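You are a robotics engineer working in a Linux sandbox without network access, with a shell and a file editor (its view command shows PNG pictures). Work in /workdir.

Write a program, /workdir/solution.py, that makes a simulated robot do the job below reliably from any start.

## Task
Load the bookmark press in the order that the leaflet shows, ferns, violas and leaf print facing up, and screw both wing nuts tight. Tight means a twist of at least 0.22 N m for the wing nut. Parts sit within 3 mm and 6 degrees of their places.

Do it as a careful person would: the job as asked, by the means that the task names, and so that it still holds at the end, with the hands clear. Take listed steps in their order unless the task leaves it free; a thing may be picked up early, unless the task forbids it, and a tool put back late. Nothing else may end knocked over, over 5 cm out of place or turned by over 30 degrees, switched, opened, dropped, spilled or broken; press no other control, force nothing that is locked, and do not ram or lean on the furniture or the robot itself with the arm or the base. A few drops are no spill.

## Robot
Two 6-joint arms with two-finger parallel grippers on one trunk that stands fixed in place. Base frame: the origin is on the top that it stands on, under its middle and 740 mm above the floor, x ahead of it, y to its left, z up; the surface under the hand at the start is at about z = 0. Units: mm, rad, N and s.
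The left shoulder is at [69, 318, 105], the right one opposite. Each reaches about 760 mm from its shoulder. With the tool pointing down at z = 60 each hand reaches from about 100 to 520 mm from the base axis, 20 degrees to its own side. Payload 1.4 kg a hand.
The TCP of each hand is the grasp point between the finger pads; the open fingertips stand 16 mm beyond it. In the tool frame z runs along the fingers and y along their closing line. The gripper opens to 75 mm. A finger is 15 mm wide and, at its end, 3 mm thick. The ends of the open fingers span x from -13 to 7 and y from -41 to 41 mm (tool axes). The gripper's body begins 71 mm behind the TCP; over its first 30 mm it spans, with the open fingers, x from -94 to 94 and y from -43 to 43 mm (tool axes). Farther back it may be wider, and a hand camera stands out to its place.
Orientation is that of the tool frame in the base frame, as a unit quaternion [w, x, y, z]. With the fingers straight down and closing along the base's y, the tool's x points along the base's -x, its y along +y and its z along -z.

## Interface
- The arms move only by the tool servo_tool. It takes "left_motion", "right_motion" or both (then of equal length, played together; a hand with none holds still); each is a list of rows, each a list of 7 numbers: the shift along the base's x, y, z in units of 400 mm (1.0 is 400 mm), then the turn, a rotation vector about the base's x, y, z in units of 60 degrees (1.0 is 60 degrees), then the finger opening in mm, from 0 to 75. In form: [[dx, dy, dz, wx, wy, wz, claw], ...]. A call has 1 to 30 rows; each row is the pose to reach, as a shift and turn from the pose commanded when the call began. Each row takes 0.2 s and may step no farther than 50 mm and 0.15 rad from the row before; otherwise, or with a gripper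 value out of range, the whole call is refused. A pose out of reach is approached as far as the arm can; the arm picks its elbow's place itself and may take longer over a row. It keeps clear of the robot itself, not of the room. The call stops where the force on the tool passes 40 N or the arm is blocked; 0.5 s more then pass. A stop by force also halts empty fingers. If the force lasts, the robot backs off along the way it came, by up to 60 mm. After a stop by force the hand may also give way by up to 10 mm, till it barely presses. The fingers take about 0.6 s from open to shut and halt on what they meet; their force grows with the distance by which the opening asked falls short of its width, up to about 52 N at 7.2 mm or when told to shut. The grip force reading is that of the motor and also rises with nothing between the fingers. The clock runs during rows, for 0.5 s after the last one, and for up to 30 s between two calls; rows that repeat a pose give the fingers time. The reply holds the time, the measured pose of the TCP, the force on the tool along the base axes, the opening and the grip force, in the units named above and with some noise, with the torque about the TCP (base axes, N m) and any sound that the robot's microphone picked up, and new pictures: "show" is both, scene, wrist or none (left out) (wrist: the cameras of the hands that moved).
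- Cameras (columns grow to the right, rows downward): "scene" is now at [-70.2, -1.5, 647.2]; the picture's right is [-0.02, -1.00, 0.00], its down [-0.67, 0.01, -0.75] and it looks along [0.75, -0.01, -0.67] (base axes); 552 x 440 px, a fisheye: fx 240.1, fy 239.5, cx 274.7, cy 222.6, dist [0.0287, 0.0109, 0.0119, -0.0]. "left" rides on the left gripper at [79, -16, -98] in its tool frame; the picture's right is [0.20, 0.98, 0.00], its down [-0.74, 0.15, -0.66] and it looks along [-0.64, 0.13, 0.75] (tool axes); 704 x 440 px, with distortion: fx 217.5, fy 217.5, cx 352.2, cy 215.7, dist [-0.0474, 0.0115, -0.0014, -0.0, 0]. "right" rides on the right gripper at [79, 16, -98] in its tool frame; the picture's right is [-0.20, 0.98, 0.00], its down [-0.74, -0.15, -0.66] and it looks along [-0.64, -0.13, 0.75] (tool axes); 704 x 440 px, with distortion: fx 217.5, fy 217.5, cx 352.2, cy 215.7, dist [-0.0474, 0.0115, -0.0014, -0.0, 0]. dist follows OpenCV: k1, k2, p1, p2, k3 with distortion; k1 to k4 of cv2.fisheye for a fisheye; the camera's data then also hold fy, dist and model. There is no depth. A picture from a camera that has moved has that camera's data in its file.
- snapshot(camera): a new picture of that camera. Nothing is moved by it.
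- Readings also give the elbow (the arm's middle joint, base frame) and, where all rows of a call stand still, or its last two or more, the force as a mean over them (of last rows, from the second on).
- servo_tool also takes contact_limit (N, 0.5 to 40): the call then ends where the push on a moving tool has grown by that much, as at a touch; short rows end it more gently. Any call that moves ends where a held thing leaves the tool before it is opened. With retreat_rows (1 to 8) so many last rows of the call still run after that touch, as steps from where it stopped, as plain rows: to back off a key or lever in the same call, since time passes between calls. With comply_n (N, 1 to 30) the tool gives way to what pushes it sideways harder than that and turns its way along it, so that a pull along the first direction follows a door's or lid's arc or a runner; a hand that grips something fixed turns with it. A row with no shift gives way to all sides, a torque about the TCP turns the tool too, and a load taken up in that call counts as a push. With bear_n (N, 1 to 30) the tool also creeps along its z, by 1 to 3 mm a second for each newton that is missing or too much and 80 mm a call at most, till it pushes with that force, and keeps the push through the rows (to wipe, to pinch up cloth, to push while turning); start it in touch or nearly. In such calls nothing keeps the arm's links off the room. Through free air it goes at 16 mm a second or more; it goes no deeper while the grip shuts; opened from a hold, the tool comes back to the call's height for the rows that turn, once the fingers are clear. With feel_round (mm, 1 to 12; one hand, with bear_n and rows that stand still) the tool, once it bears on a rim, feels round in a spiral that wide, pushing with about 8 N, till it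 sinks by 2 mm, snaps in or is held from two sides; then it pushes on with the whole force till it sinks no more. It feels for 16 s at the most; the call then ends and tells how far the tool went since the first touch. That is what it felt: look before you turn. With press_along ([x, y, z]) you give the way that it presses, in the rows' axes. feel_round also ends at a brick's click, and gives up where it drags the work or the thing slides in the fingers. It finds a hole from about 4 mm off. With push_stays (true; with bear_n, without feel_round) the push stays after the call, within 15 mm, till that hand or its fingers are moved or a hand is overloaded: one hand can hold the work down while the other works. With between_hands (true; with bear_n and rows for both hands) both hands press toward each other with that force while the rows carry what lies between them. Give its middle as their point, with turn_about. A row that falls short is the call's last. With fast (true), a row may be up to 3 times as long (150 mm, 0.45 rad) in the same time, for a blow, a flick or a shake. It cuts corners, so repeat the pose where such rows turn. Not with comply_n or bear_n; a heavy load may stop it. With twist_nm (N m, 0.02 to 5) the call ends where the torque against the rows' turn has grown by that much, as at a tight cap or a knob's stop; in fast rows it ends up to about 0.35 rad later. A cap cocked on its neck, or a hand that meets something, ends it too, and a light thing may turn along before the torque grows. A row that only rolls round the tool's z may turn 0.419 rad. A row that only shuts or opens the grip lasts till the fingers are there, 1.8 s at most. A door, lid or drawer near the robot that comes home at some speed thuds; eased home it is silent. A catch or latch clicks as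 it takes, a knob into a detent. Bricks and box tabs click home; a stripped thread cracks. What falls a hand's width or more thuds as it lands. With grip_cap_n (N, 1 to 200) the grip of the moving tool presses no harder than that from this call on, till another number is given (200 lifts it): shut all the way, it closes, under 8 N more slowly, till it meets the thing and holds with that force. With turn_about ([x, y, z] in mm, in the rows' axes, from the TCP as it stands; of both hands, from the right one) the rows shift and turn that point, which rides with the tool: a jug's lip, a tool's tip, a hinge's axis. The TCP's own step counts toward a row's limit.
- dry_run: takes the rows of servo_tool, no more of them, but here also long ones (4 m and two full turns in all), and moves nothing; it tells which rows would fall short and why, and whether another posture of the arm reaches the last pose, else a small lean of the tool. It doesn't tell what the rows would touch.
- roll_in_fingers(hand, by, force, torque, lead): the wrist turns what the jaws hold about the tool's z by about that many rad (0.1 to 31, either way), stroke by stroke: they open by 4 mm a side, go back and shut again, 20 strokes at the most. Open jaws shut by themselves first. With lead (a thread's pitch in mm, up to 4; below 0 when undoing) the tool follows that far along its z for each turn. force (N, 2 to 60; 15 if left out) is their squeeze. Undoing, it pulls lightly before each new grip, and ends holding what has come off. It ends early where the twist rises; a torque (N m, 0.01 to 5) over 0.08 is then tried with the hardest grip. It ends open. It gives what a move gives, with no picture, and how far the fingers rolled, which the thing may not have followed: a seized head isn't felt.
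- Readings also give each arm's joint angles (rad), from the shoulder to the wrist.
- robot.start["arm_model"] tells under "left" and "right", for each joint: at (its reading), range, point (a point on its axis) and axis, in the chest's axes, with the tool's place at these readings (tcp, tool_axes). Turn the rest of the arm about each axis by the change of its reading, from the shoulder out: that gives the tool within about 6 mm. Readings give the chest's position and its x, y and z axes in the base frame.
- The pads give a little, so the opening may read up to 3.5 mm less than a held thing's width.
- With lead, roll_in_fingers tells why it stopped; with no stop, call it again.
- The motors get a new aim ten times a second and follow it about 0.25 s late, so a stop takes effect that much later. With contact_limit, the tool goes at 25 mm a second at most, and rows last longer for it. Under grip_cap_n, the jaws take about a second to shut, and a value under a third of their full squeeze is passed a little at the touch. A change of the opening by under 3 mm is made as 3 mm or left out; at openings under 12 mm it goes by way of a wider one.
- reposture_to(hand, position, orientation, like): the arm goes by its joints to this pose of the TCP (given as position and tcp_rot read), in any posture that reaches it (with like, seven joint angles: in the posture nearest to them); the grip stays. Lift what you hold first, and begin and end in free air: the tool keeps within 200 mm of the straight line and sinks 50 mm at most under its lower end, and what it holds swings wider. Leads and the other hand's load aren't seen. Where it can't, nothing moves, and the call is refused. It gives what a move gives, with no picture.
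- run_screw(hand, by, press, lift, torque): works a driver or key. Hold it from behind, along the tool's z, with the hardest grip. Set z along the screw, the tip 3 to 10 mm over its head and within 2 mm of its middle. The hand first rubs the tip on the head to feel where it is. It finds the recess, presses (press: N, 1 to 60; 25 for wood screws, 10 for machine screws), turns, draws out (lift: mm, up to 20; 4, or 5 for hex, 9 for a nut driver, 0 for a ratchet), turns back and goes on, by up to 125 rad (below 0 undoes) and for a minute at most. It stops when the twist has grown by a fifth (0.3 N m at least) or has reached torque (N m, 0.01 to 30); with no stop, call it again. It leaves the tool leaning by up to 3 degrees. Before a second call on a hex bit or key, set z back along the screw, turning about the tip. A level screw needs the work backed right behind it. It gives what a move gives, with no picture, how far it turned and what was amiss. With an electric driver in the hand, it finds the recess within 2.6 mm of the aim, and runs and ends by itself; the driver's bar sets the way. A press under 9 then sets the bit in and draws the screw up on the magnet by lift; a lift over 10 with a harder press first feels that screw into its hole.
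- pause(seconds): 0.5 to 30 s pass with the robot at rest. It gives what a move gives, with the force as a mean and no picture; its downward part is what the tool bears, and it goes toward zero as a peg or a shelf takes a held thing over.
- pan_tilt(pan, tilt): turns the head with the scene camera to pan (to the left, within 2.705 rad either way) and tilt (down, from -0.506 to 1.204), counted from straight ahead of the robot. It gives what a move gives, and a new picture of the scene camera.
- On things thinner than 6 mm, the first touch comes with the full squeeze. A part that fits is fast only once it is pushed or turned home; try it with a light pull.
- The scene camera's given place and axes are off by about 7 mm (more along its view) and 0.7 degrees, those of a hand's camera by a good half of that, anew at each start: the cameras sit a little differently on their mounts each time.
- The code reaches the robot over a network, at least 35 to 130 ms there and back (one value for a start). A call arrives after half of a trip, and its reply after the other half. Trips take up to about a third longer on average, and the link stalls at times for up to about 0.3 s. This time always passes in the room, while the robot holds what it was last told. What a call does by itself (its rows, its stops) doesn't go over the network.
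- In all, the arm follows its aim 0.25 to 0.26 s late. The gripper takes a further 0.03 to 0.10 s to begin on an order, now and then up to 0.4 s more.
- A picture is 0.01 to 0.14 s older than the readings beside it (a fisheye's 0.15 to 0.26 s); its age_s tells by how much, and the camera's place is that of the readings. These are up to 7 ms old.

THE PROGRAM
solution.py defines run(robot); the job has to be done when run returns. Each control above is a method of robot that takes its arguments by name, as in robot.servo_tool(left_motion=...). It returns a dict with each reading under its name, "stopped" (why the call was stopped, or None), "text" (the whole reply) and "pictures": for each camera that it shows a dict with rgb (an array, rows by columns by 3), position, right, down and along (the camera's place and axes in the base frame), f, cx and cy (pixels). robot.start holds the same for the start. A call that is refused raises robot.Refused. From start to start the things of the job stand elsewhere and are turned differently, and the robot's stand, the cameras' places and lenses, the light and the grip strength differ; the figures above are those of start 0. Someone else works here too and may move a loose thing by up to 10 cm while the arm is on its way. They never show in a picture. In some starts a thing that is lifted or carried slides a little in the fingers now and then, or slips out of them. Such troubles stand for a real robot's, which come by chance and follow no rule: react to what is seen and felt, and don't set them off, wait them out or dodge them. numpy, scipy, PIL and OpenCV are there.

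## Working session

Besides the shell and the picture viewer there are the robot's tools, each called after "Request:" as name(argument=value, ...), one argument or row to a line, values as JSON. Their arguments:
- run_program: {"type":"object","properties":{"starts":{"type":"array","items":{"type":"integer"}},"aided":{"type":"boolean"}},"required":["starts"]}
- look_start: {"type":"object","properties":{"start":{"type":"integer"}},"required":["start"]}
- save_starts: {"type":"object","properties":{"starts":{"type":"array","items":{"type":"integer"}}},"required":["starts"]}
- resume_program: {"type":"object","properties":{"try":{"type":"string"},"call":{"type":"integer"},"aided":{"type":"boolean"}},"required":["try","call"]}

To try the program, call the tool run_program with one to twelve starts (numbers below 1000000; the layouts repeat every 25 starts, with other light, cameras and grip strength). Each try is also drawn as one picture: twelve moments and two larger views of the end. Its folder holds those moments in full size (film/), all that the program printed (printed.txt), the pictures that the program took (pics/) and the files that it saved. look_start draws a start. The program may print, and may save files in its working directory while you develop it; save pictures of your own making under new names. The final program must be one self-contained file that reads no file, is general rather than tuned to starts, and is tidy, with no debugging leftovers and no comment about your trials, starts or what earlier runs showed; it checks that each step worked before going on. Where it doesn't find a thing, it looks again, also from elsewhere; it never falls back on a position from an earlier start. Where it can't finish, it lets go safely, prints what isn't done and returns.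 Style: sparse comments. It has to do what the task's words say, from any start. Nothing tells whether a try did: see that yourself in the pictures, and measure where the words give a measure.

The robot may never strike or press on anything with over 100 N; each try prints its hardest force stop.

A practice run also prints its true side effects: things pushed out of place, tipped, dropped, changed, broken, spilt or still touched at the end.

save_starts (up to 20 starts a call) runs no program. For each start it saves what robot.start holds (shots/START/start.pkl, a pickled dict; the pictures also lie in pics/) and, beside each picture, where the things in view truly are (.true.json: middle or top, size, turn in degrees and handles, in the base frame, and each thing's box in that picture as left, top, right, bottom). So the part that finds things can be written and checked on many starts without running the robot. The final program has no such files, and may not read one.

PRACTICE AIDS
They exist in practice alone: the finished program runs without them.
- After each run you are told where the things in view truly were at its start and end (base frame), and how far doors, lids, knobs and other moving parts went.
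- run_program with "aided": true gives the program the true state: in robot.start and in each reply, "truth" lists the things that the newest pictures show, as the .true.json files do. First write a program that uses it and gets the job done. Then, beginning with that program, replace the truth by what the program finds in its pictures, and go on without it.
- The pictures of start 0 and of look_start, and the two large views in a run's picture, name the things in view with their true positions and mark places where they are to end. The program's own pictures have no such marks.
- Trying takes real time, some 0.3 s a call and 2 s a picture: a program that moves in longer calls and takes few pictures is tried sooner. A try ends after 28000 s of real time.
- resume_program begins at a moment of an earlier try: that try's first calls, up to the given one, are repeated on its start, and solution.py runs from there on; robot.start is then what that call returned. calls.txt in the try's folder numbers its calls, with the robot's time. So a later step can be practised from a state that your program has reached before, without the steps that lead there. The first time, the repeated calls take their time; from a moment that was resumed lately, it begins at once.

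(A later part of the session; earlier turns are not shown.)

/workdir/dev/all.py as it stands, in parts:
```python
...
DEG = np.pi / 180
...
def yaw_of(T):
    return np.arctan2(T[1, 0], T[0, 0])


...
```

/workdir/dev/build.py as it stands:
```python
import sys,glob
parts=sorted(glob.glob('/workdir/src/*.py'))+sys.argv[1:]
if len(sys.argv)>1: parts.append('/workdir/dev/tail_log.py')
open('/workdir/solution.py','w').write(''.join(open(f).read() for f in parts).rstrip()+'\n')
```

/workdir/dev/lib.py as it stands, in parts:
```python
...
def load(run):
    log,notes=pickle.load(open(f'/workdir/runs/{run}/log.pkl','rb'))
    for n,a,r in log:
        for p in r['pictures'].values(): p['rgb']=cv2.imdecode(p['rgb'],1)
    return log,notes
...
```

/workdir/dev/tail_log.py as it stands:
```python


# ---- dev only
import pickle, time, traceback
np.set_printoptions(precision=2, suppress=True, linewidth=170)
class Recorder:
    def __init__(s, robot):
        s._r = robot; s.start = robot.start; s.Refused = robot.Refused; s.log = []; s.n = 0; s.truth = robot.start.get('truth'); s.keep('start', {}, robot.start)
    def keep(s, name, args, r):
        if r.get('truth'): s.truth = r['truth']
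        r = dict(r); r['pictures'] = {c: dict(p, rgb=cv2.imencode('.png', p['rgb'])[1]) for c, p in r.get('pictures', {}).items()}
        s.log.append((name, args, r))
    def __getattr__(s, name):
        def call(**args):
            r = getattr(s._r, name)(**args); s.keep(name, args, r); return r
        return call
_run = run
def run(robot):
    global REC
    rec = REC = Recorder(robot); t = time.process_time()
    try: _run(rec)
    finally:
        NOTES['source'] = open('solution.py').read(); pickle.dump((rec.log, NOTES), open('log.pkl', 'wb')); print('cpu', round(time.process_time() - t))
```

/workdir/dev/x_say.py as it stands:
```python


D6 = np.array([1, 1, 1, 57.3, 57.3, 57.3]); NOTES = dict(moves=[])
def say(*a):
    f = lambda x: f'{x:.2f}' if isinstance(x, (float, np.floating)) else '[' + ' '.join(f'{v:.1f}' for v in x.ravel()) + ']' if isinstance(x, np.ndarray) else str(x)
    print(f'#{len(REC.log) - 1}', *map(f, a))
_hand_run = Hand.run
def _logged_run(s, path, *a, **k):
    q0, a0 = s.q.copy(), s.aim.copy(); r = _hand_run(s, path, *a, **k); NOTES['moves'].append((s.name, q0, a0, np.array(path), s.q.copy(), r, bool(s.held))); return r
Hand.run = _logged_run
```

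View /workdir/maps.png

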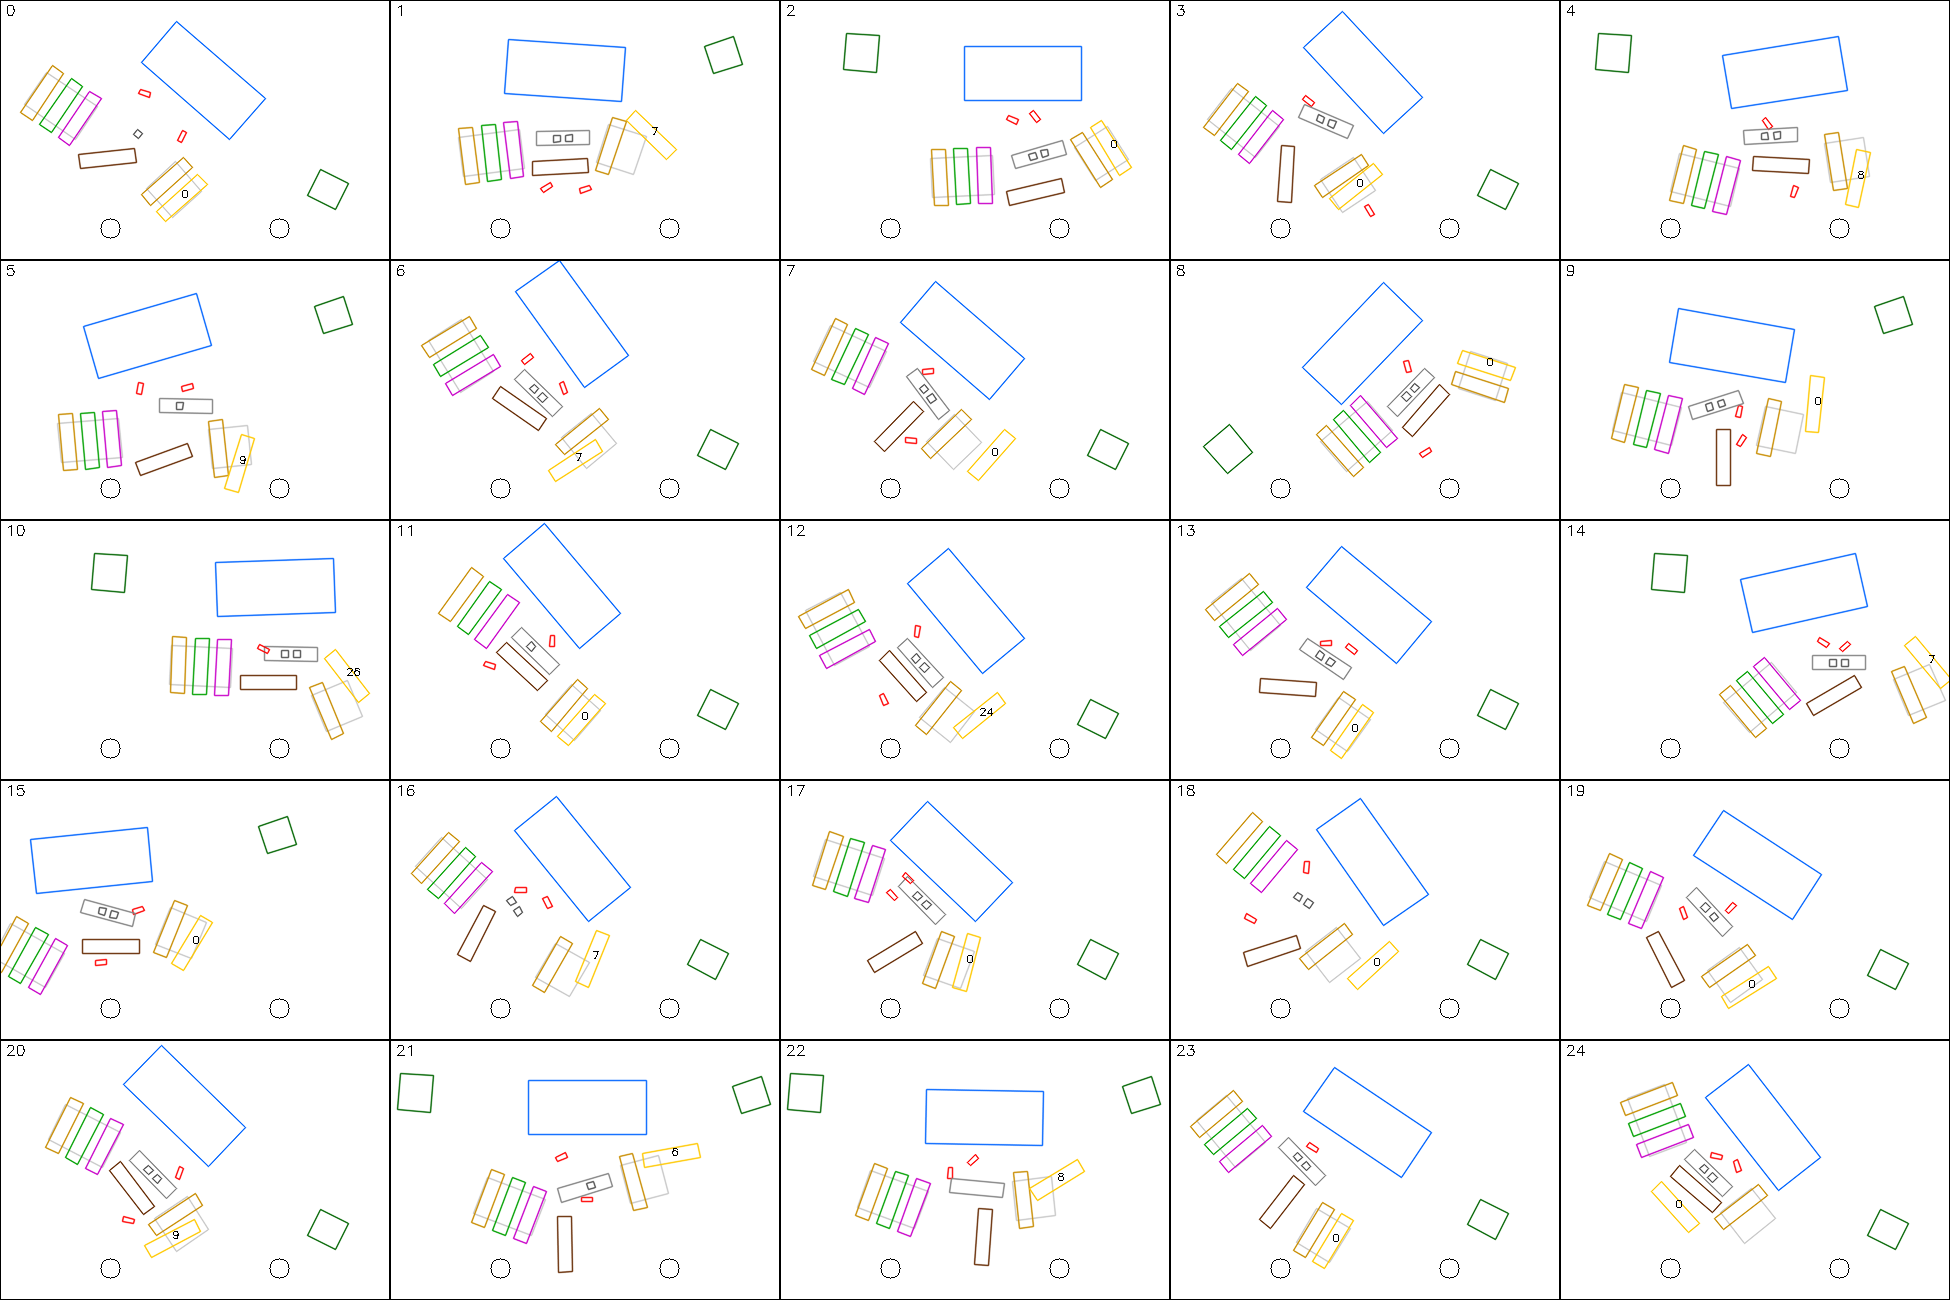

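```bash
cd /workdir && tail -22 runs/013_start2/calls.txt | cut -c1-260; tail -30 runs/013_start2/printed.txt | cut -c1-400
```

```text
355 587.5 s servo_tool
356 588.7 s servo_tool
357 588.8 s snapshot
358 590.0 s servo_tool
359 592.0 s servo_tool
360 597.6 s servo_tool
361 598.8 s servo_tool
362 600.0 s servo_tool
363 605.6 s servo_tool
364 606.8 s servo_tool
365 606.9 s snapshot
366 608.1 s servo_tool
367 610.0 s servo_tool
368 616.8 s servo_tool
369 618.0 s servo_tool
370 619.1 s servo_tool
371 624.8 s servo_tool
372 626.0 s servo_tool
373 626.0 s snapshot
374 627.3 s servo_tool
375 629.1 s servo_tool
376 631.2 s servo_tool
#97    turn True 38.60 [-1.1 -0.4 69.7] [0.2 0.8 1.6] [-0.5 0.7 0.4] 
#101 nut 0.49 [1.0 -0.1 46.8] 0.86 base 0.60 [-0.8 0.3 -0.0 0.0 -0.0 0.1] q6 -1.69
#105    turn True 38.60 [0.2 -0.9 70.0] [1.8 0.8 1.7] [-1.9 0.3 0.5] 
#109 nut 0.46 [0.7 -0.2 46.1] 1.14 base 0.59 [-0.4 -0.3 -0.0 0.0 0.0 -0.7] q6 -1.70
#113    turn True 38.60 [-3.2 0.3 68.2] [2.0 -0.4 1.5] [0.6 0.1 0.8] 
#117 nut 0.51 [-2.4 2.1 44.8] 2.97 base 0.23 [0.0 0.0 -0.0 0.0 0.0 0.0] q6 -1.71
#120    turn False 38.60 [-2.3 -2.4 67.5] [-0.9 -0.8 2.3] [2.3 -1.4 0.6] stopped in row 4 (right hand): the torque grew by the amount asked; the commanded pose is now the measured one
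time: 631.2
left_position: [396.1, 295.9, 103.1]
left_tcp_rot: [-0.015, 0.001, 1.0, -0.002]
left_ft_force: [-0.6, -0.3, 0.2]
left_wrist_torque: [0.01, -0.05, -0.01]
left_finger_gap: 75.0
left_grasp_force: 0.1
left_joint angles: [0.009, 0.45, 0.0, 1.363, 1.356, 1.567, 0.007]
left_elbow: [194.9, 298.9, 343.0]
right_position: [176.9, -137.4, 67.6]
right_tcp_rot: [0.011, 0.964, -0.266, 0.019]
right_ft_force: [-0.9, -0.8, 2.3]
right_wrist_torque: [0.23, -0.14, 0.06]
right_finger_gap: 38.6
right_grasp_force: 27.2
right_joint angles: [1.201, -0.232, 0.0, 2.267, 1.124, 1.611, -1.403]
right_elbow: [45.0, -338.0, 362.0]
right joints allow a turn about the tool's z of: [3.84, -0.524]
chest position: [-0.2, -0.1, 105.1]
chest axes: [[1.0, 0.0, 0.0], [0.0, 1.0, 0.0], [0.0, 0.0, 1.0]]
head pan, tilt: [-0.298, 1.201]
stopped in row 4 (right hand): the torque grew by the amount asked; the commanded pose is now the measured one
cpu 8
```

```bash
cd /workdir && cat > dev/e8.py <<'EOF'
def run(robot):
    r = robot.pause(seconds=.5)
    def tr():
        robot.snapshot(camera='right'); robot.snapshot(camera='scene'); out = []
        for t in REC.truth:
            if t['name'] == 'wing nut' and t['centre'][2] > 30 or 'base' in t['name']: out += [np.array(t['centre'], float), t['yaw'], t['tilt']]
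        return out
    def show(tag, r, pics=True):
        say(tag, np.array(r['right_position']), np.array(r['right_ft_force']), np.array(r['right_wrist_torque']) * 100, round(r['right_joint angles'][6] / DEG, 1), r['right_finger_gap'], *(tr() if pics else []), r['stopped'] or '')
    show('start', r)
    r = robot.servo_tool(right_motion=[[0] * 7] * 2, grip_cap_n=200); show('grip', r, False)
    r = robot.servo_tool(right_motion=[[0] * 7] * 8, bear_n=25, push_stays=True); show('bear', r); print(r['text'][-400:])
    for k in range(14):
        w, x, y, z = r['right_tcp_rot']; axis = Rotation.from_quat([x, y, z, w]).as_matrix()[:, 2]
        rows = [[0, 0, 0, *(axis * a / 60), 0] for a in np.linspace(0, 8, 5)]
        r = robot.servo_tool(right_motion=rows, bear_n=25, push_stays=True); show(k, r)
        if 'crack' in r['text']: print(r['text'][-300:])
    print(r['text'][-400:])
EOF
python3 dev/build.py dev/x_say.py dev/e8.py
```

```text
(no output)
```

Request:
resume_program(
  try="013_start2",
  call=365,
  aided=true,
)

```text
start 2: the program ran to its end; ended at 638 s after 49 calls; force stops 0; side effects: yd press top is still touched; yd wing is still touched; picture: runs/014_start2/film.png
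truly, at the start (base frame, mm): bookmark press base middle [189.0, -216.0, 29.0], turned 103.0 degrees; fern blotter middle [245.0, 45.0, 18.0], turned 3.0 degrees; corrugated spacer middle [305.0, -417.0, 18.0], turned 32.0 degrees; viola blotter middle [248.0, -34.0, 18.0], turned 3.0 degrees; corrugated spacer middle [241.0, 125.0, 18.0], turned 3.0 degrees; press top board middle [348.0, -485.0, 22.0], turned 32.0 degrees; wide washer middle [316.0, -207.0, 19.0], turned -74.0 degrees; wide washer middle [328.0, -249.0, 19.0], turned -74.0 degrees; wing nut middle [447.0, -134.0, 9.0], turned -113.0 degrees; wing nut middle [459.0, -214.0, 9.0], turned -142.0 degrees; wing nut board middle [322.0, -228.0, 10.0], turned -74.0 degrees; press board rest middle [326.0, -451.0, 8.0], turned -58.0 degrees; leaflet middle [613.0, -171.0, 133.0], turned -90.0 degrees; yard pothos middle [687.0, 405.0, 87.0], turned -95.0 degrees; blotter rest middle [245.0, 45.0, 8.0], turned -87.0 degrees
truly, at the end (base frame, mm): bookmark press base middle [176.0, -217.0, 29.0], turned 92.0 degrees; fern blotter middle [176.0, -217.0, 20.0], turned 92.0 degrees; corrugated spacer middle [176.0, -218.0, 24.0], turned 92.0 degrees; viola blotter middle [176.0, -218.0, 28.0], turned 92.0 degrees; corrugated spacer middle [175.0, -218.0, 32.0], turned 92.0 degrees; press top board middle [175.0, -217.0, 40.0], turned 92.0 degrees; wide washer middle [173.0, -136.0, 47.0], turned -49.0 degrees; wing nut middle [174.0, -135.0, 58.0], turned 156.0 degrees; wing nut middle [459.0, -214.0, 9.0], turned -142.0 degrees; wing nut board middle [322.0, -228.0, 10.0], turned -74.0 degrees; blotter rest middle [245.0, 45.0, 8.0], turned -87.0 degrees; yard pothos middle [687.0, 405.0, 87.0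], turned -95.0 degrees; press board rest middle [326.0, -451.0, 8.0], turned -58.0 degrees; leaflet middle [613.0, -171.0, 133.0], turned -90.0 degrees
-1.696]
right_elbow: [39.0, -356.8, 356.0]
right joints allow a turn about the tool's z of: [4.189, -0.175]
chest position: [-0.2, -0.1, 105.1]
chest axes: [[1.0, 0.0, 0.0001], [0.0, 1.0, -0.0001], [-0.0001, 0.0001, 1.0]]
head pan, tilt: [-0.298, 1.201]
#10 0 [173.5 -135.8 64.8] [-6.4 -2.6 23.2] [12.0 -4.0 8.0] -89.90 38.40 [182.0 -219.0 29.0] 98.00 0 [170.0 -138.0 58.0] -113.00 0 
#13 1 [174.2 -135.6 64.6] [-6.0 -2.6 24.3] [-5.0 5.0 14.0] -82.70 38.40 [182.0 -219.0 29.0] 98.00 0 [170.0 -138.0 58.0] -120.00 0 
#16 2 [175.0 -135.3 64.0] [-6.7 -1.7 24.5] [0.0 -7.0 18.0] -75.80 38.40 [182.0 -219.0 29.0] 98.00 0 [171.0 -138.0 58.0] -127.00 0 
#19 3 [175.9 -135.5 64.2] [-6.1 -1.7 24.8] [6.0 -2.0 25.0] -68.90 38.40 [183.0 -219.0 29.0] 98.00 0 [171.0 -137.0 58.0] -134.00 0 
#22 4 [176.5 -135.7 63.4] [-8.0 -2.5 25.5] [12.0 -21.0 50.0] -62.50 38.40 [183.0 -218.0 29.0] 97.00 0 [172.0 -137.0 58.0] -140.00 0 
#25 5 [176.8 -134.3 63.3] [-4.1 -0.8 23.9] [-4.0 -9.0 56.0] -55.60 38.10 [177.0 -217.0 29.0] 93.00 0 [172.0 -136.0 58.0] -147.00 0 
#28 6 [177.6 -134.3 61.3] [-3.3 0.1 27.4] [1.0 -11.0 13.0] -47.70 38.10 [175.0 -217.0 29.0] 92.00 0 [172.0 -135.0 58.0] -152.00 0 
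#31 7 [177.9 -134.6 61.2] [-3.6 -1.1 24.7] [7.0 -9.0 3.0] -40.50 38.10 [175.0 -217.0 29.0] 92.00 0 [172.0 -135.0 58.0] -160.00 0 
#34 8 [178.2 -135.2 61.2] [-2.2 -0.6 24.7] [-2.0 -11.0 5.0] -34.00 38.10 [175.0 -217.0 29.0] 92.00 0 [172.0 -135.0 58.0] -168.00 0 
#37 9 [178.3 -135.7 60.8] [-2.1 -0.2 26.1] [-1.0 -5.0 8.0] -27.70 38.10 [175.0 -217.0 29.0] 92.00 0 [172.0 -135.0 58.0] -175.00 0 
#40 10 [178.2 -136.1 60.4] [-1.6 -0.2 26.7] [0.0 -6.0 6.0] -21.40 38.10 [176.0 -217.0 29.0] 92.00 0 [173.0 -135.0 58.0] 177.00 0 
#43 11 [178.0 -136.7 59.9] [-1.6 -1.5 25.9] [6.0 -8.0 7.0] -15.00 38.10 [176.0 -217.0 29.0] 92.00 0 [173.0 -135.0 58.0] 170.00 0 
#46 12 [178.0 -137.1 59.6] [-2.7 -2.3 23.9] [-15.0 -43.0 24.0] -8.90 38.10 [176.0 -217.0 29.0] 92.00 0 [173.0 -135.0 58.0] 163.00 0 
#49 13 [178.5 -137.2 59.7] [-2.3 -1.7 25.5] [-26.0 -60.0 21.0] -3.00 38.10 [176.0 -217.0 29.0] 92.00 1 [174.0 -135.0 58.0] 156.00 1 
right_wrist_torque: [-0.26, -0.6, 0.21]
right_finger_gap: 38.1
right_grasp_force: 52.3
right_joint angles: [0.944, -0.145, 0.0, 2.21, 0.997, 1.56, -0.052]
right_elbow: [48.9, -313.9, 365.8]
right joints allow a turn about the tool's z of: [2.269, -2.094]
chest position: [-0.2, -0.1, 105.1]
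chest axes: [[1.0, 0.0, 0.0002], [0.0, 1.0, -0.0001], [-0.0002, 0.0001, 1.0]]
head pan, tilt: [-0.298, 1.201]
cpu 1
```

```bash
cd /workdir && cat runs/014_start2/printed.txt | cut -c1-300 | head -30; cat > /tmp/q.py <<'EOF'
import sys; sys.path.insert(0,'/workdir/dev')
import pickle
log,notes=pickle.load(open('/workdir/runs/014_start2/log.pkl','rb'))
for i,(n,a,r) in enumerate(log):
    if n=='servo_tool' and i in (3,19,20,23,26,29): print(i, r['text'], [k for k in r if k not in ('text',)][-8:]); print()
EOF
python3 /tmp/q.py | grep -v '^left_\|chest\|head pan\|elbow'
```

```text
#3 start [171.9 -136.4 68.3] [-0.2 -0.6 -0.8] [-2.0 -2.0 1.0] -97.20 59.60 [181.0 -218.0 29.0] 99.00 0 [169.0 -137.0 58.0] -106.00 0 
#4 grip [172.5 -135.9 68.3] [0.7 2.0 0.5] [-5.0 -2.0 3.0] -97.30 38.40 
#7 bear [172.8 -135.9 65.3] [-5.4 -0.6 23.4] [-14.0 11.0 -4.0] -97.20 38.40 [181.0 -219.0 29.0] 99.00 0 [169.0 -138.0 58.0] -106.00 0 
ght_wrist_torque: [-0.14, 0.11, -0.04]
right_finger_gap: 38.4
right_grasp_force: 54.4
right_joint angles: [1.218, -0.311, 0.0, 2.33, 1.115, 1.604, -1.696]
right_elbow: [39.0, -356.8, 356.0]
right joints allow a turn about the tool's z of: [4.189, -0.175]
chest position: [-0.2, -0.1, 105.1]
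chest axes: [[1.0, 0.0, 0.0001], [0.0, 1.0, -0.0001], [-0.0001, 0.0001, 1.0]]
head pan, tilt: [-0.298, 1.201]
#10 0 [173.5 -135.8 64.8] [-6.4 -2.6 23.2] [12.0 -4.0 8.0] -89.90 38.40 [182.0 -219.0 29.0] 98.00 0 [170.0 -138.0 58.0] -113.00 0 
#13 1 [174.2 -135.6 64.6] [-6.0 -2.6 24.3] [-5.0 5.0 14.0] -82.70 38.40 [182.0 -219.0 29.0] 98.00 0 [170.0 -138.0 58.0] -120.00 0 
#16 2 [175.0 -135.3 64.0] [-6.7 -1.7 24.5] [0.0 -7.0 18.0] -75.80 38.40 [182.0 -219.0 29.0] 98.00 0 [171.0 -138.0 58.0] -127.00 0 
#19 3 [175.9 -135.5 64.2] [-6.1 -1.7 24.8] [6.0 -2.0 25.0] -68.90 38.40 [183.0 -219.0 29.0] 98.00 0 [171.0 -137.0 58.0] -134.00 0 
#22 4 [176.5 -135.7 63.4] [-8.0 -2.5 25.5] [12.0 -21.0 50.0] -62.50 38.40 [183.0 -218.0 29.0] 97.00 0 [172.0 -137.0 58.0] -140.00 0 
#25 5 [176.8 -134.3 63.3] [-4.1 -0.8 23.9] [-4.0 -9.0 56.0] -55.60 38.10 [177.0 -217.0 29.0] 93.00 0 [172.0 -136.0 58.0] -147.00 0 
#28 6 [177.6 -134.3 61.3] [-3.3 0.1 27.4] [1.0 -11.0 13.0] -47.70 38.10 [175.0 -217.0 29.0] 92.00 0 [172.0 -135.0 58.0] -152.00 0 
#31 7 [177.9 -134.6 61.2] [-3.6 -1.1 24.7] [7.0 -9.0 3.0] -40.50 38.10 [175.0 -217.0 29.0] 92.00 0 [172.0 -135.0 58.0] -160.00 0 
#34 8 [178.2 -135.2 61.2] [-2.2 -0.6 24.7] [-2.0 -11.0 5.0] -34.00 38.10 [175.0 -217.0 29.0] 92.00 0 [172.0 -135.0 58.0] -168.00 0 
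#37 9 [178.3 -135.7 60.8] [-2.1 -0.2 26.1] [-1.0 -5.0 8.0] -27.70 38.10 [175.0 -217.0 29.0] 92.00 0 [172.0 -135.0 58.0] -175.00 0 
#40 10 [178.2 -136.1 60.4] [-1.6 -0.2 26.7] [0.0 -6.0 6.0] -21.40 38.10 [176.0 -217.0 29.0] 92.00 0 [173.0 -135.0 58.0] 177.00 0 
#43 11 [178.0 -136.7 59.9] [-1.6 -1.5 25.9] [6.0 -8.0 7.0] -15.00 38.10 [176.0 -217.0 29.0] 92.00 0 [173.0 -135.0 58.0] 170.00 0 
#46 12 [178.0 -137.1 59.6] [-2.7 -2.3 23.9] [-15.0 -43.0 24.0] -8.90 38.10 [176.0 -217.0 29.0] 92.00 0 [173.0 -135.0 58.0] 163.00 0 
#49 13 [178.5 -137.2 59.7] [-2.3 -1.7 25.5] [-26.0 -60.0 21.0] -3.00 38.10 [176.0 -217.0 29.0] 92.00 1 [174.0 -135.0 58.0] 156.00 1 
right_wrist_torque: [-0.26, -0.6, 0.21]
right_finger_gap: 38.1
right_grasp_force: 52.3
right_joint angles: [0.944, -0.145, 0.0, 2.21, 0.997, 1.56, -0.052]
20 time: 621.0
right_position: [176.5, -135.7, 63.4]
right_tcp_rot: [-0.016, 0.906, -0.422, 0.02]
right_ft_force: [-8.0, -2.5, 25.5]
right_still pressing with: 25
right_wrist_torque: [0.12, -0.21, 0.5]
right_finger_gap: 38.4
right_grasp_force: 54.0
right_joint angles: [1.182, -0.211, 0.0, 2.264, 1.058, 1.611, -1.091]
right joints allow a turn about the tool's z of: [3.491, -0.873]

23 time: 622.9
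right_position: [176.8, -134.3, 63.3]
right_tcp_rot: [-0.022, 0.876, -0.482, 0.015]
right_ft_force: [-4.1, -0.8, 23.9]
right_still pressing with: 25
right_wrist_torque: [-0.04, -0.09, 0.56]
right_finger_gap: 38.1
right_grasp_force: 54.1
right_joint angles: [1.166, -0.195, 0.0, 2.25, 1.045, 1.606, -0.97]
right joints allow a turn about the tool's z of: [3.316, -1.047]

26 time: 624.7
right_position: [177.6, -134.3, 61.3]
right_tcp_rot: [-0.029, 0.832, -0.554, 0.009]
right_ft_force: [-3.3, 0.1, 27.4]
right_still pressing with: 25
right_wrist_torque: [0.01, -0.11, 0.13]
right_finger_gap: 38.1
right_grasp_force: 54.0
right_joint angles: [1.136, -0.183, 0.0, 2.244, 1.026, 1.597, -0.833]
right joints allow a turn about the tool's z of: [3.142, -1.222]

29 time: 626.5
right_position: [177.9, -134.6, 61.2]
right_tcp_rot: [-0.029, 0.79, -0.612, 0.008]
right_ft_force: [-3.6, -1.1, 24.7]
right_still pressing with: 25
right_wrist_torque: [0.07, -0.09, 0.03]
right_finger_gap: 38.1
right_grasp_force: 53.6
right_joint angles: [1.117, -0.166, 0.0, 2.229, 1.025, 1.599, -0.707]
right joints allow a turn about the tool's z of: [2.967, -1.396]
```

```bash
cd /workdir && cat > /tmp/q.py <<'EOF'
import pickle,glob,collections
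c=collections.Counter()
for f in glob.glob('/workdir/runs/*/log.pkl'):
    try: log,notes=pickle.load(open(f,'rb'))
    except Exception as e: continue
    for i,(n,a,r) in enumerate(log):
        for l in r.get('text','').split('\n'):
            k=l.split(':')[0][:70]
            c[k]+=1
            if 'sound' in l or 'hear' in l or 'micro' in l: print(f[14:24],i,l[:200])
print(c)
log,notes=pickle.load(open('/workdir/runs/014_start2/log.pkl','rb'))
for i in (21,24,25,27): print(log[i][0],list(log[i][2]),log[i][2].get('text'))
print([t for t in log[28][2]['truth'] if t['name']=='wing nut'])
print([t for t in log[27][2]['truth'] if t['name']=='wing nut'])
EOF
python3 /tmp/q.py; ls runs/014_start2
```

```text
Counter({'time': 1287, 'left_position': 1287, 'left_tcp_rot': 1287, 'left_ft_force': 1287, 'left_wrist_torque': 1287, 'left_finger_gap': 1287, 'left_grasp_force': 1287, 'left_joint angles': 1287, 'left_elbow': 1287, 'right_position': 1287, 'right_tcp_rot': 1287, 'right_ft_force': 1287, 'right_wrist_torque': 1287, 'right_finger_gap': 1287, 'right_grasp_force': 1287, 'right_joint angles': 1287, 'right_elbow': 1287, 'chest position': 1287, 'chest axes': 1287, 'head pan, tilt': 1287, "right joints allow a turn about the tool's z of": 820, "left joints allow a turn about the tool's z of": 375, 'taken': 371, 'left_mean force': 170, 'right_mean force': 170, 'right_still pressing with': 15, 'stopped in row 4 (right hand)': 1})
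snapshot ['stopped', 'text', 'taken', 'truth', 'pictures'] taken
snapshot ['stopped', 'text', 'taken', 'truth', 'pictures'] taken
snapshot ['stopped', 'text', 'taken', 'truth', 'pictures'] taken
snapshot ['stopped', 'text', 'taken', 'truth', 'pictures'] taken
[{'name': 'wing nut', 'centre': [172.0, -135.0, 58.0], 'size': [40.0, 17.0, 21.0], 'yaw': -152.0, 'tilt': 0, 'foot_top_z': [48.0, 68.0]}]
[{'name': 'wing nut', 'centre': [172.0, -135.0, 58.0], 'size': [40.0, 17.0, 21.0], 'yaw': -152.0, 'tilt': 0, 'foot_top_z': [48.0, 68.0]}]
calls.txt
film
film.png
log.pkl
pics
printed.txt
solution.py
```

View /workdir/runs/014_start2/film.png

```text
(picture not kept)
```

```bash
cd /workdir && cat > dev/e8.py <<'EOF'
def run(robot):
    r = robot.pause(seconds=.5)
    def tr():
        robot.snapshot(camera='right'); out = {}
        for t in REC.truth:
            if t['name'] == 'wing nut' and t['centre'][2] > 30: out['n'] = (t['yaw'], t['foot_top_z'][0], t['tilt'])
            if 'base' in t['name']: out['b'] = t['yaw']
        return out
    def R(r):
        w, x, y, z = r['right_tcp_rot']; return Rotation.from_quat([x, y, z, w]).as_matrix()
    def show(tag, r, pics=True):
        say(tag, np.degrees(yaw_of(R(r))), np.array(r['right_ft_force']), np.array(r['right_wrist_torque']) * 100, tr() if pics else '', r['stopped'] or '')
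    def go(a, n=2, **k):
        rows = [[0, 0, 0, *(R(r)[:, 2] * a / 60), 0] for a in np.linspace(0, a, n + 1)[1:]]
        return robot.servo_tool(right_motion=rows, **k)
    P = dict(bear_n=30, push_stays=True)
    r = robot.servo_tool(right_motion=[[0] * 7] * 2, grip_cap_n=200); show('grip', r)
    r = robot.servo_tool(right_motion=[[0] * 7] * 8, **P); show('bear', r)
    for rep, limit in enumerate((.33, .42, 9)):
        top = 0
        for k in range(34):
            r = go(2., **P); t = -r['right_wrist_torque'][2] * -1; show(k, r, k % 4 == 0 or t > .3); top = max(top, t)
            if t > limit or t < top - .3: break
        if rep < 2:
            for k in range(8): r = go(-4., **P); show('back', r, k == 7)
    r = robot.servo_tool(right_motion=[[0, 0, a / 400, 0, 0, 0, 0] for a in range(2, 40, 2)]); show('lift', r)
EOF
python3 dev/build.py dev/x_say.py dev/e8.py
```

```text
(no output)
```

Request:
resume_program(
  try="013_start2",
  call=365,
  aided=true,
)

```text
start 2: the program ran to its end; ended at 731 s after 148 calls; force stops 0; side effects: yd press top is still touched; yd wing is still touched; picture: runs/015_start2/film.png
truly, at the start (base frame, mm): bookmark press base middle [189.0, -216.0, 29.0], turned 103.0 degrees; fern blotter middle [245.0, 45.0, 18.0], turned 3.0 degrees; corrugated spacer middle [305.0, -417.0, 18.0], turned 32.0 degrees; viola blotter middle [248.0, -34.0, 18.0], turned 3.0 degrees; corrugated spacer middle [241.0, 125.0, 18.0], turned 3.0 degrees; press top board middle [348.0, -485.0, 22.0], turned 32.0 degrees; wide washer middle [316.0, -207.0, 19.0], turned -74.0 degrees; wide washer middle [328.0, -249.0, 19.0], turned -74.0 degrees; wing nut middle [447.0, -134.0, 9.0], turned -113.0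 degrees; wing nut middle [459.0, -214.0, 9.0], turned -142.0 degrees; wing nut board middle [322.0, -228.0, 10.0], turned -74.0 degrees; press board rest middle [326.0, -451.0, 8.0], turned -58.0 degrees; leaflet middle [613.0, -171.0, 133.0], turned -90.0 degrees; yard pothos middle [687.0, 405.0, 87.0], turned -95.0 degrees; blotter rest middle [245.0, 45.0, 8.0], turned -87.0 degrees
truly, at the end (base frame, mm): bookmark press base middle [211.0, -199.0, 36.0], turned 113.0 degrees; fern blotter middle [208.0, -200.0, 28.0], turned 113.0 degrees; corrugated spacer middle [209.0, -200.0, 31.0], turned 113.0 degrees; viola blotter middle [211.0, -199.0, 35.0], turned 113.0 degrees; corrugated spacer middle [212.0, -199.0, 39.0], turned 113.0 degrees; press top board middle [214.0, -197.0, 46.0], turned 113.0 degrees; wide washer middle [185.0, -121.0, 52.0], turned -29.0 degrees; wide washer middle [250.0, -271.0, 53.0], turned 0.0 degrees; wing nut middle [189.0, -119.0, 63.0], turned 133.0 degrees; wing nut middle [459.0, -214.0, 9.0], turned -142.0 degrees; wing nut board middle [322.0, -228.0, 10.0], turned -74.0 degrees; blotter rest middle [245.0, 45.0, 8.0], turned -87.0 degrees; yard pothos middle [687.0, 405.0, 87.0], turned -95.0 degrees; press board rest middle [326.0, -451.0, 8.0], turned -58.0 degrees; leaflet middle [613.0, -171.0, 133.0], turned -90.0 degrees
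20.0 -4.0 18.0]  
#98 31 -110.09 [-0.1 -2.7 31.8] [-15.0 -3.0 18.0]  
#100 32 -111.86 [0.3 -2.6 30.5] [-28.0 -14.0 15.0] {'b': 95.0, 'n': (157.0, 47.0, 0)} 
#101 33 -114.21 [-0.3 -1.9 31.7] [-29.0 -32.0 19.0]  
#102 back -113.54 [-1.4 -1.4 32.4] [-22.0 -20.0 -9.0]  
#103 back -111.12 [2.1 -4.4 31.2] [24.0 51.0 -20.0]  
#104 back -105.99 [3.1 -4.0 33.5] [20.0 87.0 1.0]  
#105 back -102.03 [1.3 -3.2 31.0] [8.0 80.0 0.0]  
#106 back -97.66 [2.0 -2.0 31.4] [11.0 84.0 -13.0]  
#107 back -93.86 [1.0 -3.2 31.3] [17.0 87.0 -1.0]  
#108 back -89.58 [1.7 -2.0 31.4] [7.0 92.0 -4.0]  
#110 back -85.72 [-1.6 -2.1 30.9] [4.0 92.0 -11.0] {'b': 122.0, 'n': (-178.0, 47.0, 4)} 
#112 0 -85.97 [-0.3 -0.3 30.6] [-10.0 81.0 7.0] {'b': 122.0, 'n': (-178.0, 47.0, 4)} 
#113 1 -86.95 [-0.8 -1.5 28.9] [-18.0 71.0 16.0]  
#114 2 -88.25 [-1.0 -1.3 31.5] [-12.0 80.0 22.0]  
#115 3 -90.39 [-0.1 -1.5 31.0] [-19.0 75.0 24.0]  
#117 4 -92.21 [1.0 -1.9 29.8] [-20.0 77.0 24.0] {'b': 121.0, 'n': (176.0, 47.0, 3)} 
#118 5 -94.10 [0.2 -1.5 30.8] [-13.0 82.0 29.0]  
#120 6 -96.00 [2.1 -2.2 31.5] [-9.0 81.0 31.0] {'b': 119.0, 'n': (172.0, 47.0, 1)} 
#121 7 -98.48 [1.1 -2.6 31.0] [-10.0 80.0 25.0]  
#123 8 -100.29 [-0.7 -1.6 30.3] [-16.0 37.0 23.0] {'b': 116.0, 'n': (169.0, 47.0, 0)} 
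#124 9 -101.92 [1.2 -2.1 29.9] [-9.0 45.0 26.0]  
#125 10 -103.67 [-2.1 -1.9 33.5] [-17.0 -9.0 26.0]  
#126 11 -105.74 [-2.8 -1.9 29.4] [-16.0 -31.0 21.0]  
#128 12 -108.08 [-3.5 -1.1 32.5] [-22.0 -34.0 14.0] {'b': 116.0, 'n': (161.0, 47.0, 0)} 
#129 13 -109.94 [-3.0 -1.3 29.0] [-23.0 -38.0 16.0]  
#130 14 -112.05 [-3.5 -2.7 30.3] [-29.0 -62.0 18.0]  
#131 15 -113.58 [-3.7 -1.8 29.9] [-32.0 -74.0 15.0]  
#133 16 -115.70 [-5.5 -0.5 33.9] [-49.0 -96.0 32.0] {'b': 116.0, 'n': (154.0, 47.0, 1)} 
#134 17 -117.08 [-3.5 -0.4 31.8] [-34.0 -80.0 23.0]  
#136 18 -119.42 [-1.7 -3.0 32.1] [-35.0 -74.0 43.0] {'b': 115.0, 'n': (150.0, 48.0, 2)} 
#137 19 -121.26 [-2.7 -3.0 31.6] [-43.0 -76.0 23.0]  
#139 20 -123.02 [-2.1 -2.3 32.0] [-41.0 -75.0 27.0] {'b': 115.0, 'n': (147.0, 48.0, 4)} 
#140 21 -125.63 [-1.8 -2.4 31.7] [-44.0 -68.0 23.0]  
#141 22 -127.50 [-2.0 -2.4 34.1] [-47.0 -70.0 20.0]  
#142 23 -129.58 [-1.4 -2.0 29.7] [-52.0 -67.0 22.0]  
#144 24 -131.57 [-2.2 -2.0 32.0] [-53.0 -61.0 28.0] {'b': 115.0, 'n': (139.0, 48.0, 11)} 
#145 25 -134.03 [-2.3 -1.8 29.8] [-74.0 -66.0 24.0]  
#146 26 -136.76 [-1.7 -3.3 31.4] [-60.0 -47.0 12.0]  
#148 lift -138.34 [2.4 1.3 3.4] [13.0 -19.0 5.0] {'b': 113.0, 'n': (133.0, 48.0, 22)} 
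cpu 2
```

```bash
cd /workdir && cat runs/015_start2/printed.txt | cut -c1-200
```

```text
#3 grip -13.20 [0.4 -1.7 0.6] [22.0 -2.0 2.0] {'b': 99.0, 'n': (-106.0, 48.0, 0)} 
#5 bear -13.09 [-6.2 -1.8 27.2] [-5.0 7.0 -6.0] {'b': 99.0, 'n': (-106.0, 48.0, 0)} 
#7 0 -14.48 [-7.1 -1.6 28.3] [-11.0 6.0 4.0] {'b': 98.0, 'n': (-107.0, 48.0, 0)} 
#8 1 -16.11 [-7.9 -2.1 28.1] [-15.0 11.0 1.0]  
#9 2 -18.43 [-9.3 -3.1 30.3] [-6.0 6.0 8.0]  
#10 3 -20.08 [-8.6 -2.5 29.0] [0.0 3.0 1.0]  
#12 4 -22.17 [-7.5 -3.5 28.5] [-2.0 2.0 4.0] {'b': 98.0, 'n': (-115.0, 48.0, 0)} 
#13 5 -24.04 [-8.9 -3.3 28.9] [10.0 -10.0 7.0]  
#14 6 -26.31 [-7.4 -2.6 29.1] [12.0 1.0 11.0]  
#15 7 -27.95 [-7.8 -3.4 28.8] [9.0 -6.0 15.0]  
#17 8 -29.75 [-7.5 -1.8 29.7] [2.0 4.0 14.0] {'b': 97.0, 'n': (-122.0, 48.0, 0)} 
#18 9 -31.53 [-7.7 -3.0 29.0] [5.0 -6.0 14.0]  
#19 10 -33.20 [-7.4 -3.3 30.3] [-2.0 -1.0 16.0]  
#20 11 -35.23 [-7.5 -3.0 30.3] [3.0 -1.0 13.0]  
#22 12 -36.94 [-6.5 -2.3 28.9] [-4.0 1.0 22.0] {'b': 97.0, 'n': (-128.0, 48.0, 0)} 
#23 13 -40.35 [-8.9 0.4 31.4] [-9.0 -9.0 5.0]  
#24 14 -41.95 [-6.4 -0.9 30.2] [-17.0 15.0 4.0]  
#25 15 -43.91 [-4.9 -1.5 29.4] [-21.0 23.0 1.0]  
#27 16 -46.27 [-6.4 -3.3 31.8] [3.0 20.0 17.0] {'b': 97.0, 'n': (-138.0, 48.0, 0)} 
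#28 17 -47.75 [-4.9 -0.5 32.0] [-42.0 47.0 7.0]  
#29 18 -49.75 [-4.8 -1.3 31.8] [-27.0 30.0 3.0]  
#30 19 -51.64 [-3.9 -0.9 31.5] [-34.0 42.0 7.0]  
#32 20 -53.33 [-4.7 -1.5 30.9] [-29.0 32.0 11.0] {'b': 96.0, 'n': (-145.0, 48.0, 0)} 
#33 21 -55.22 [-4.0 0.5 28.8] [-34.0 32.0 11.0]  
#34 22 -57.06 [-4.0 0.0 31.3] [-29.0 29.0 9.0]  
#35 23 -59.16 [-2.3 0.1 30.1] [-36.0 42.0 10.0]  
#37 24 -61.00 [-1.8 0.1 30.7] [-33.0 33.0 14.0] {'b': 96.0, 'n': (-152.0, 48.0, 0)} 
#38 25 -63.15 [-2.9 -0.5 28.2] [-38.0 24.0 23.0]  
#39 26 -64.89 [-2.7 -0.3 32.2] [-34.0 38.0 10.0]  
#40 27 -66.63 [-4.2 -0.7 30.4] [-29.0 22.0 14.0]  
#42 28 -68.84 [-4.5 -0.5 31.1] [-17.0 2.0 12.0] {'b': 96.0, 'n': (-160.0, 48.0, 0)} 
#43 29 -70.96 [-2.4 -1.6 30.0] [-37.0 40.0 15.0]  
#44 30 -73.08 [-2.1 -1.3 31.4] [-24.0 45.0 8.0]  
#45 31 -75.19 [-4.5 -0.8 33.5] [-16.0 2.0 11.0]  
#47 32 -76.82 [-3.2 -0.4 31.8] [-18.0 4.0 13.0] {'b': 96.0, 'n': (-168.0, 48.0, 0)} 
#48 33 -79.02 [-3.5 -0.9 30.8] [-14.0 -4.0 10.0]  
#49 back -78.28 [-3.2 -1.2 30.0] [0.0 1.0 -14.0]  
#50 back -74.78 [-2.1 -1.4 30.7] [5.0 22.0 -16.0]  
#51 back -71.60 [-2.4 -0.5 30.2] [-3.0 38.0 -23.0]  
#52 back -67.17 [-1.5 -0.6 29.9] [2.0 43.0 -19.0]  
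#53 back -62.72 [-1.8 -0.7 31.2] [-25.0 87.0 -22.0]  
#54 back -58.73 [-1.6 2.4 32.1] [-44.0 85.0 -25.0]  
#55 back -54.70 [-2.9 -1.5 29.7] [-12.0 58.0 -28.0]  
#57 back -51.63 [-2.0 0.0 31.6] [-28.0 86.0 -31.0] {'b': 96.0, 'n': (-144.0, 48.0, 0)} 
#59 0 -51.78 [-1.1 -0.9 30.4] [-23.0 81.0 -14.0] {'b': 96.0, 'n': (-144.0, 48.0, 0)} 
#60 1 -52.04 [-1.3 0.0 31.6] [-50.0 89.0 2.0]  
#61 2 -52.67 [-2.2 -0.7 31.1] [-32.0 46.0 19.0]  
#62 3 -53.85 [-2.7 -0.7 30.9] [-59.0 59.0 24.0]  
#64 4 -55.28 [-3.2 0.6 30.6] [-47.0 34.0 27.0] {'b': 96.0, 'n': (-147.0, 48.0, 0)} 
#65 5 -57.48 [-2.7 1.9 32.7] [-64.0 71.0 23.0]  
#66 6 -59.83 [-5.6 -0.2 33.6] [-66.0 69.0 24.0]  
#67 7 -62.08 [-0.7 1.3 31.0] [-57.0 79.0 16.0]  
#69 8 -63.92 [-1.1 0.1 29.8] [-50.0 63.0 18.0] {'b': 96.0, 'n': (-155.0, 48.0, 0)} 
#70 9 -65.82 [-3.4 1.3 34.1] [-64.0 65.0 28.0]  
#71 10 -67.87 [-2.6 -1.4 29.9] [-33.0 40.0 27.0]  
#72 11 -70.08 [-2.2 0.4 29.1] [-43.0 52.0 23.0]  
#74 12 -71.94 [-2.8 0.4 31.6] [-43.0 51.0 16.0] {'b': 96.0, 'n': (-164.0, 48.0, 0)} 
#75 13 -74.07 [-1.1 0.6 31.3] [-33.0 56.0 16.0]  
#76 14 -76.65 [-3.1 -0.2 32.1] [-28.0 10.0 19.0]  
#77 15 -78.42 [-1.0 0.1 30.5] [-31.0 41.0 23.0]  
#79 16 -80.04 [-3.4 -0.2 31.6] [-22.0 7.0 14.0] {'b': 96.0, 'n': (-172.0, 48.0, 0)} 
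#80 17 -82.48 [-2.9 -0.9 30.3] [-10.0 -6.0 17.0]  
#81 18 -84.08 [-2.0 -0.7 32.5] [-15.0 -2.0 17.0]  
#82 19 -85.85 [-2.5 -0.1 29.8] [-23.0 4.0 22.0]  
#84 20 -88.35 [-1.9 -0.1 32.4] [-22.0 7.0 14.0] {'b': 95.0, 'n': (180.0, 47.0, 0)} 
#85 21 -90.29 [-1.5 -1.1 29.9] [-18.0 3.0 15.0]  
#86 22 -92.48 [-1.5 -2.3 30.6] [-11.0 3.0 19.0]  
#87 23 -94.26 [-2.3 -2.0 32.0] [-14.0 0.0 17.0]  
#89 24 -96.04 [-2.5 -2.1 31.5] [-16.0 -5.0 13.0] {'b': 95.0, 'n': (172.0, 47.0, 0)} 
#90 25 -98.33 [-0.6 -2.4 30.5] [-18.0 5.0 13.0]  
#91 26 -100.04 [-1.2 -1.7 33.3] [-15.0 -3.0 13.0]  
#93 27 -102.42 [-1.6 -1.1 30.2] [-27.0 -7.0 31.0] {'b': 95.0, 'n': (166.0, 47.0, 0)} 
#95 28 -104.48 [-1.4 -2.8 28.5] [-17.0 -2.0 13.0] {'b': 95.0, 'n': (164.0, 47.0, 0)} 
#96 29 -106.37 [-1.1 -2.4 32.0] [-18.0 0.0 21.0]  
#97 30 -108.27 [-1.5 -2.1 30.5] [-20.0 -4.0 18.0]  
#98 31 -110.09 [-0.1 -2.7 31.8] [-15.0 -3.0 18.0]  
#100 32 -111.86 [0.3 -2.6 30.5] [-28.0 -14.0 15.0] {'b': 95.0, 'n': (157.0, 47.0, 0)} 
#101 33 -114.21 [-0.3 -1.9 31.7] [-29.0 -32.0 19.0]  
#102 back -113.54 [-1.4 -1.4 32.4] [-22.0 -20.0 -9.0]  
#103 back -111.12 [2.1 -4.4 31.2] [24.0 51.0 -20.0]  
#104 back -105.99 [3.1 -4.0 33.5] [20.0 87.0 1.0]  
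#105 back -102.03 [1.3 -3.2 31.0] [8.0 80.0 0.0]  
#106 back -97.66 [2.0 -2.0 31.4] [11.0 84.0 -13.0]  
#107 back -93.86 [1.0 -3.2 31.3] [17.0 87.0 -1.0]  
#108 back -89.58 [1.7 -2.0 31.4] [7.0 92.0 -4.0]  
#110 back -85.72 [-1.6 -2.1 30.9] [4.0 92.0 -11.0] {'b': 122.0, 'n': (-178.0, 47.0, 4)} 
#112 0 -85.97 [-0.3 -0.3 30.6] [-10.0 81.0 7.0] {'b': 122.0, 'n': (-178.0, 47.0, 4)} 
#113 1 -86.95 [-0.8 -1.5 28.9] [-18.0 71.0 16.0]  
#114 2 -88.25 [-1.0 -1.3 31.5] [-12.0 80.0 22.0]  
#115 3 -90.39 [-0.1 -1.5 31.0] [-19.0 75.0 24.0]  
#117 4 -92.21 [1.0 -1.9 29.8] [-20.0 77.0 24.0] {'b': 121.0, 'n': (176.0, 47.0, 3)} 
#118 5 -94.10 [0.2 -1.5 30.8] [-13.0 82.0 29.0]  
#120 6 -96.00 [2.1 -2.2 31.5] [-9.0 81.0 31.0] {'b': 119.0, 'n': (172.0, 47.0, 1)} 
#121 7 -98.48 [1.1 -2.6 31.0] [-10.0 80.0 25.0]  
#123 8 -100.29 [-0.7 -1.6 30.3] [-16.0 37.0 23.0] {'b': 116.0, 'n': (169.0, 47.0, 0)} 
#124 9 -101.92 [1.2 -2.1 29.9] [-9.0 45.0 26.0]  
#125 10 -103.67 [-2.1 -1.9 33.5] [-17.0 -9.0 26.0]  
#126 11 -105.74 [-2.8 -1.9 29.4] [-16.0 -31.0 21.0]  
#128 12 -108.08 [-3.5 -1.1 32.5] [-22.0 -34.0 14.0] {'b': 116.0, 'n': (161.0, 47.0, 0)} 
#129 13 -109.94 [-3.0 -1.3 29.0] [-23.0 -38.0 16.0]  
#130 14 -112.05 [-3.5 -2.7 30.3] [-29.0 -62.0 18.0]  
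#131 15 -113.58 [-3.7 -1.8 29.9] [-32.0 -74.0 15.0]  
#133 16 -115.70 [-5.5 -0.5 33.9] [-49.0 -96.0 32.0] {'b': 116.0, 'n': (154.0, 47.0, 1)} 
#134 17 -117.08 [-3.5 -0.4 31.8] [-34.0 -80.0 23.0]  
#136 18 -119.42 [-1.7 -3.0 32.1] [-35.0 -74.0 43.0] {'b': 115.0, 'n': (150.0, 48.0, 2)} 
#137 19 -121.26 [-2.7 -3.0 31.6] [-43.0 -76.0 23.0]  
#139 20 -123.02 [-2.1 -2.3 32.0] [-41.0 -75.0 27.0] {'b': 115.0, 'n': (147.0, 48.0, 4)} 
#140 21 -125.63 [-1.8 -2.4 31.7] [-44.0 -68.0 23.0]  
#141 22 -127.50 [-2.0 -2.4 34.1] [-47.0 -70.0 20.0]  
#142 23 -129.58 [-1.4 -2.0 29.7] [-52.0 -67.0 22.0]  
#144 24 -131.57 [-2.2 -2.0 32.0] [-53.0 -61.0 28.0] {'b': 115.0, 'n': (139.0, 48.0, 11)} 
#145 25 -134.03 [-2.3 -1.8 29.8] [-74.0 -66.0 24.0]  
#146 26 -136.76 [-1.7 -3.3 31.4] [-60.0 -47.0 12.0]  
#148 lift -138.34 [2.4 1.3 3.4] [13.0 -19.0 5.0] {'b': 113.0, 'n': (133.0, 48.0, 22)} 
cpu 2
```

```bash
cd /workdir && cat > dev/e8.py <<'EOF'
def run(robot):
    r = robot.pause(seconds=.5)
    def tr():
        robot.snapshot(camera='right'); out = {}
        for t in REC.truth:
            if t['name'] == 'wing nut' and t['centre'][2] > 30: out['n'] = (t['yaw'], t['foot_top_z'][0], t['tilt'])
            if 'base' in t['name']: out['b'] = t['yaw']
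        return (out['n'][0] - out['b']) % -360 if len(out) == 2 else None, out.get('b'), out.get('n', (0, 0, 0))[1:]
    def R(r):
        w, x, y, z = r['right_tcp_rot']; return Rotation.from_quat([x, y, z, w]).as_matrix()
    def go(a, n=2, **k):
        rows = [[0, 0, 0, *(R(r)[:, 2] * a / 60), 0] for a in np.linspace(0, a, n + 1)[1:]]
        return robot.servo_tool(right_motion=rows, **k)
    r = robot.servo_tool(right_motion=[[0] * 7] * 2, grip_cap_n=200); say(tr())
    for j in range(14):
        ts = []
        for k in range(3):
            r = go(2.5); ts.append(r['right_wrist_torque'][2])
            extra = [l for l in r['text'].split('\n') if not l.startswith(('left', 'right', 'chest', 'head', 'time'))]
            if extra: print(extra)
        say(round(np.degrees(yaw_of(R(r)))), ts, np.array(r['right_ft_force']), r['right_wrist_torque'][:2], tr())
EOF
python3 dev/build.py dev/x_say.py dev/e8.py
```

```text
(no output)
```

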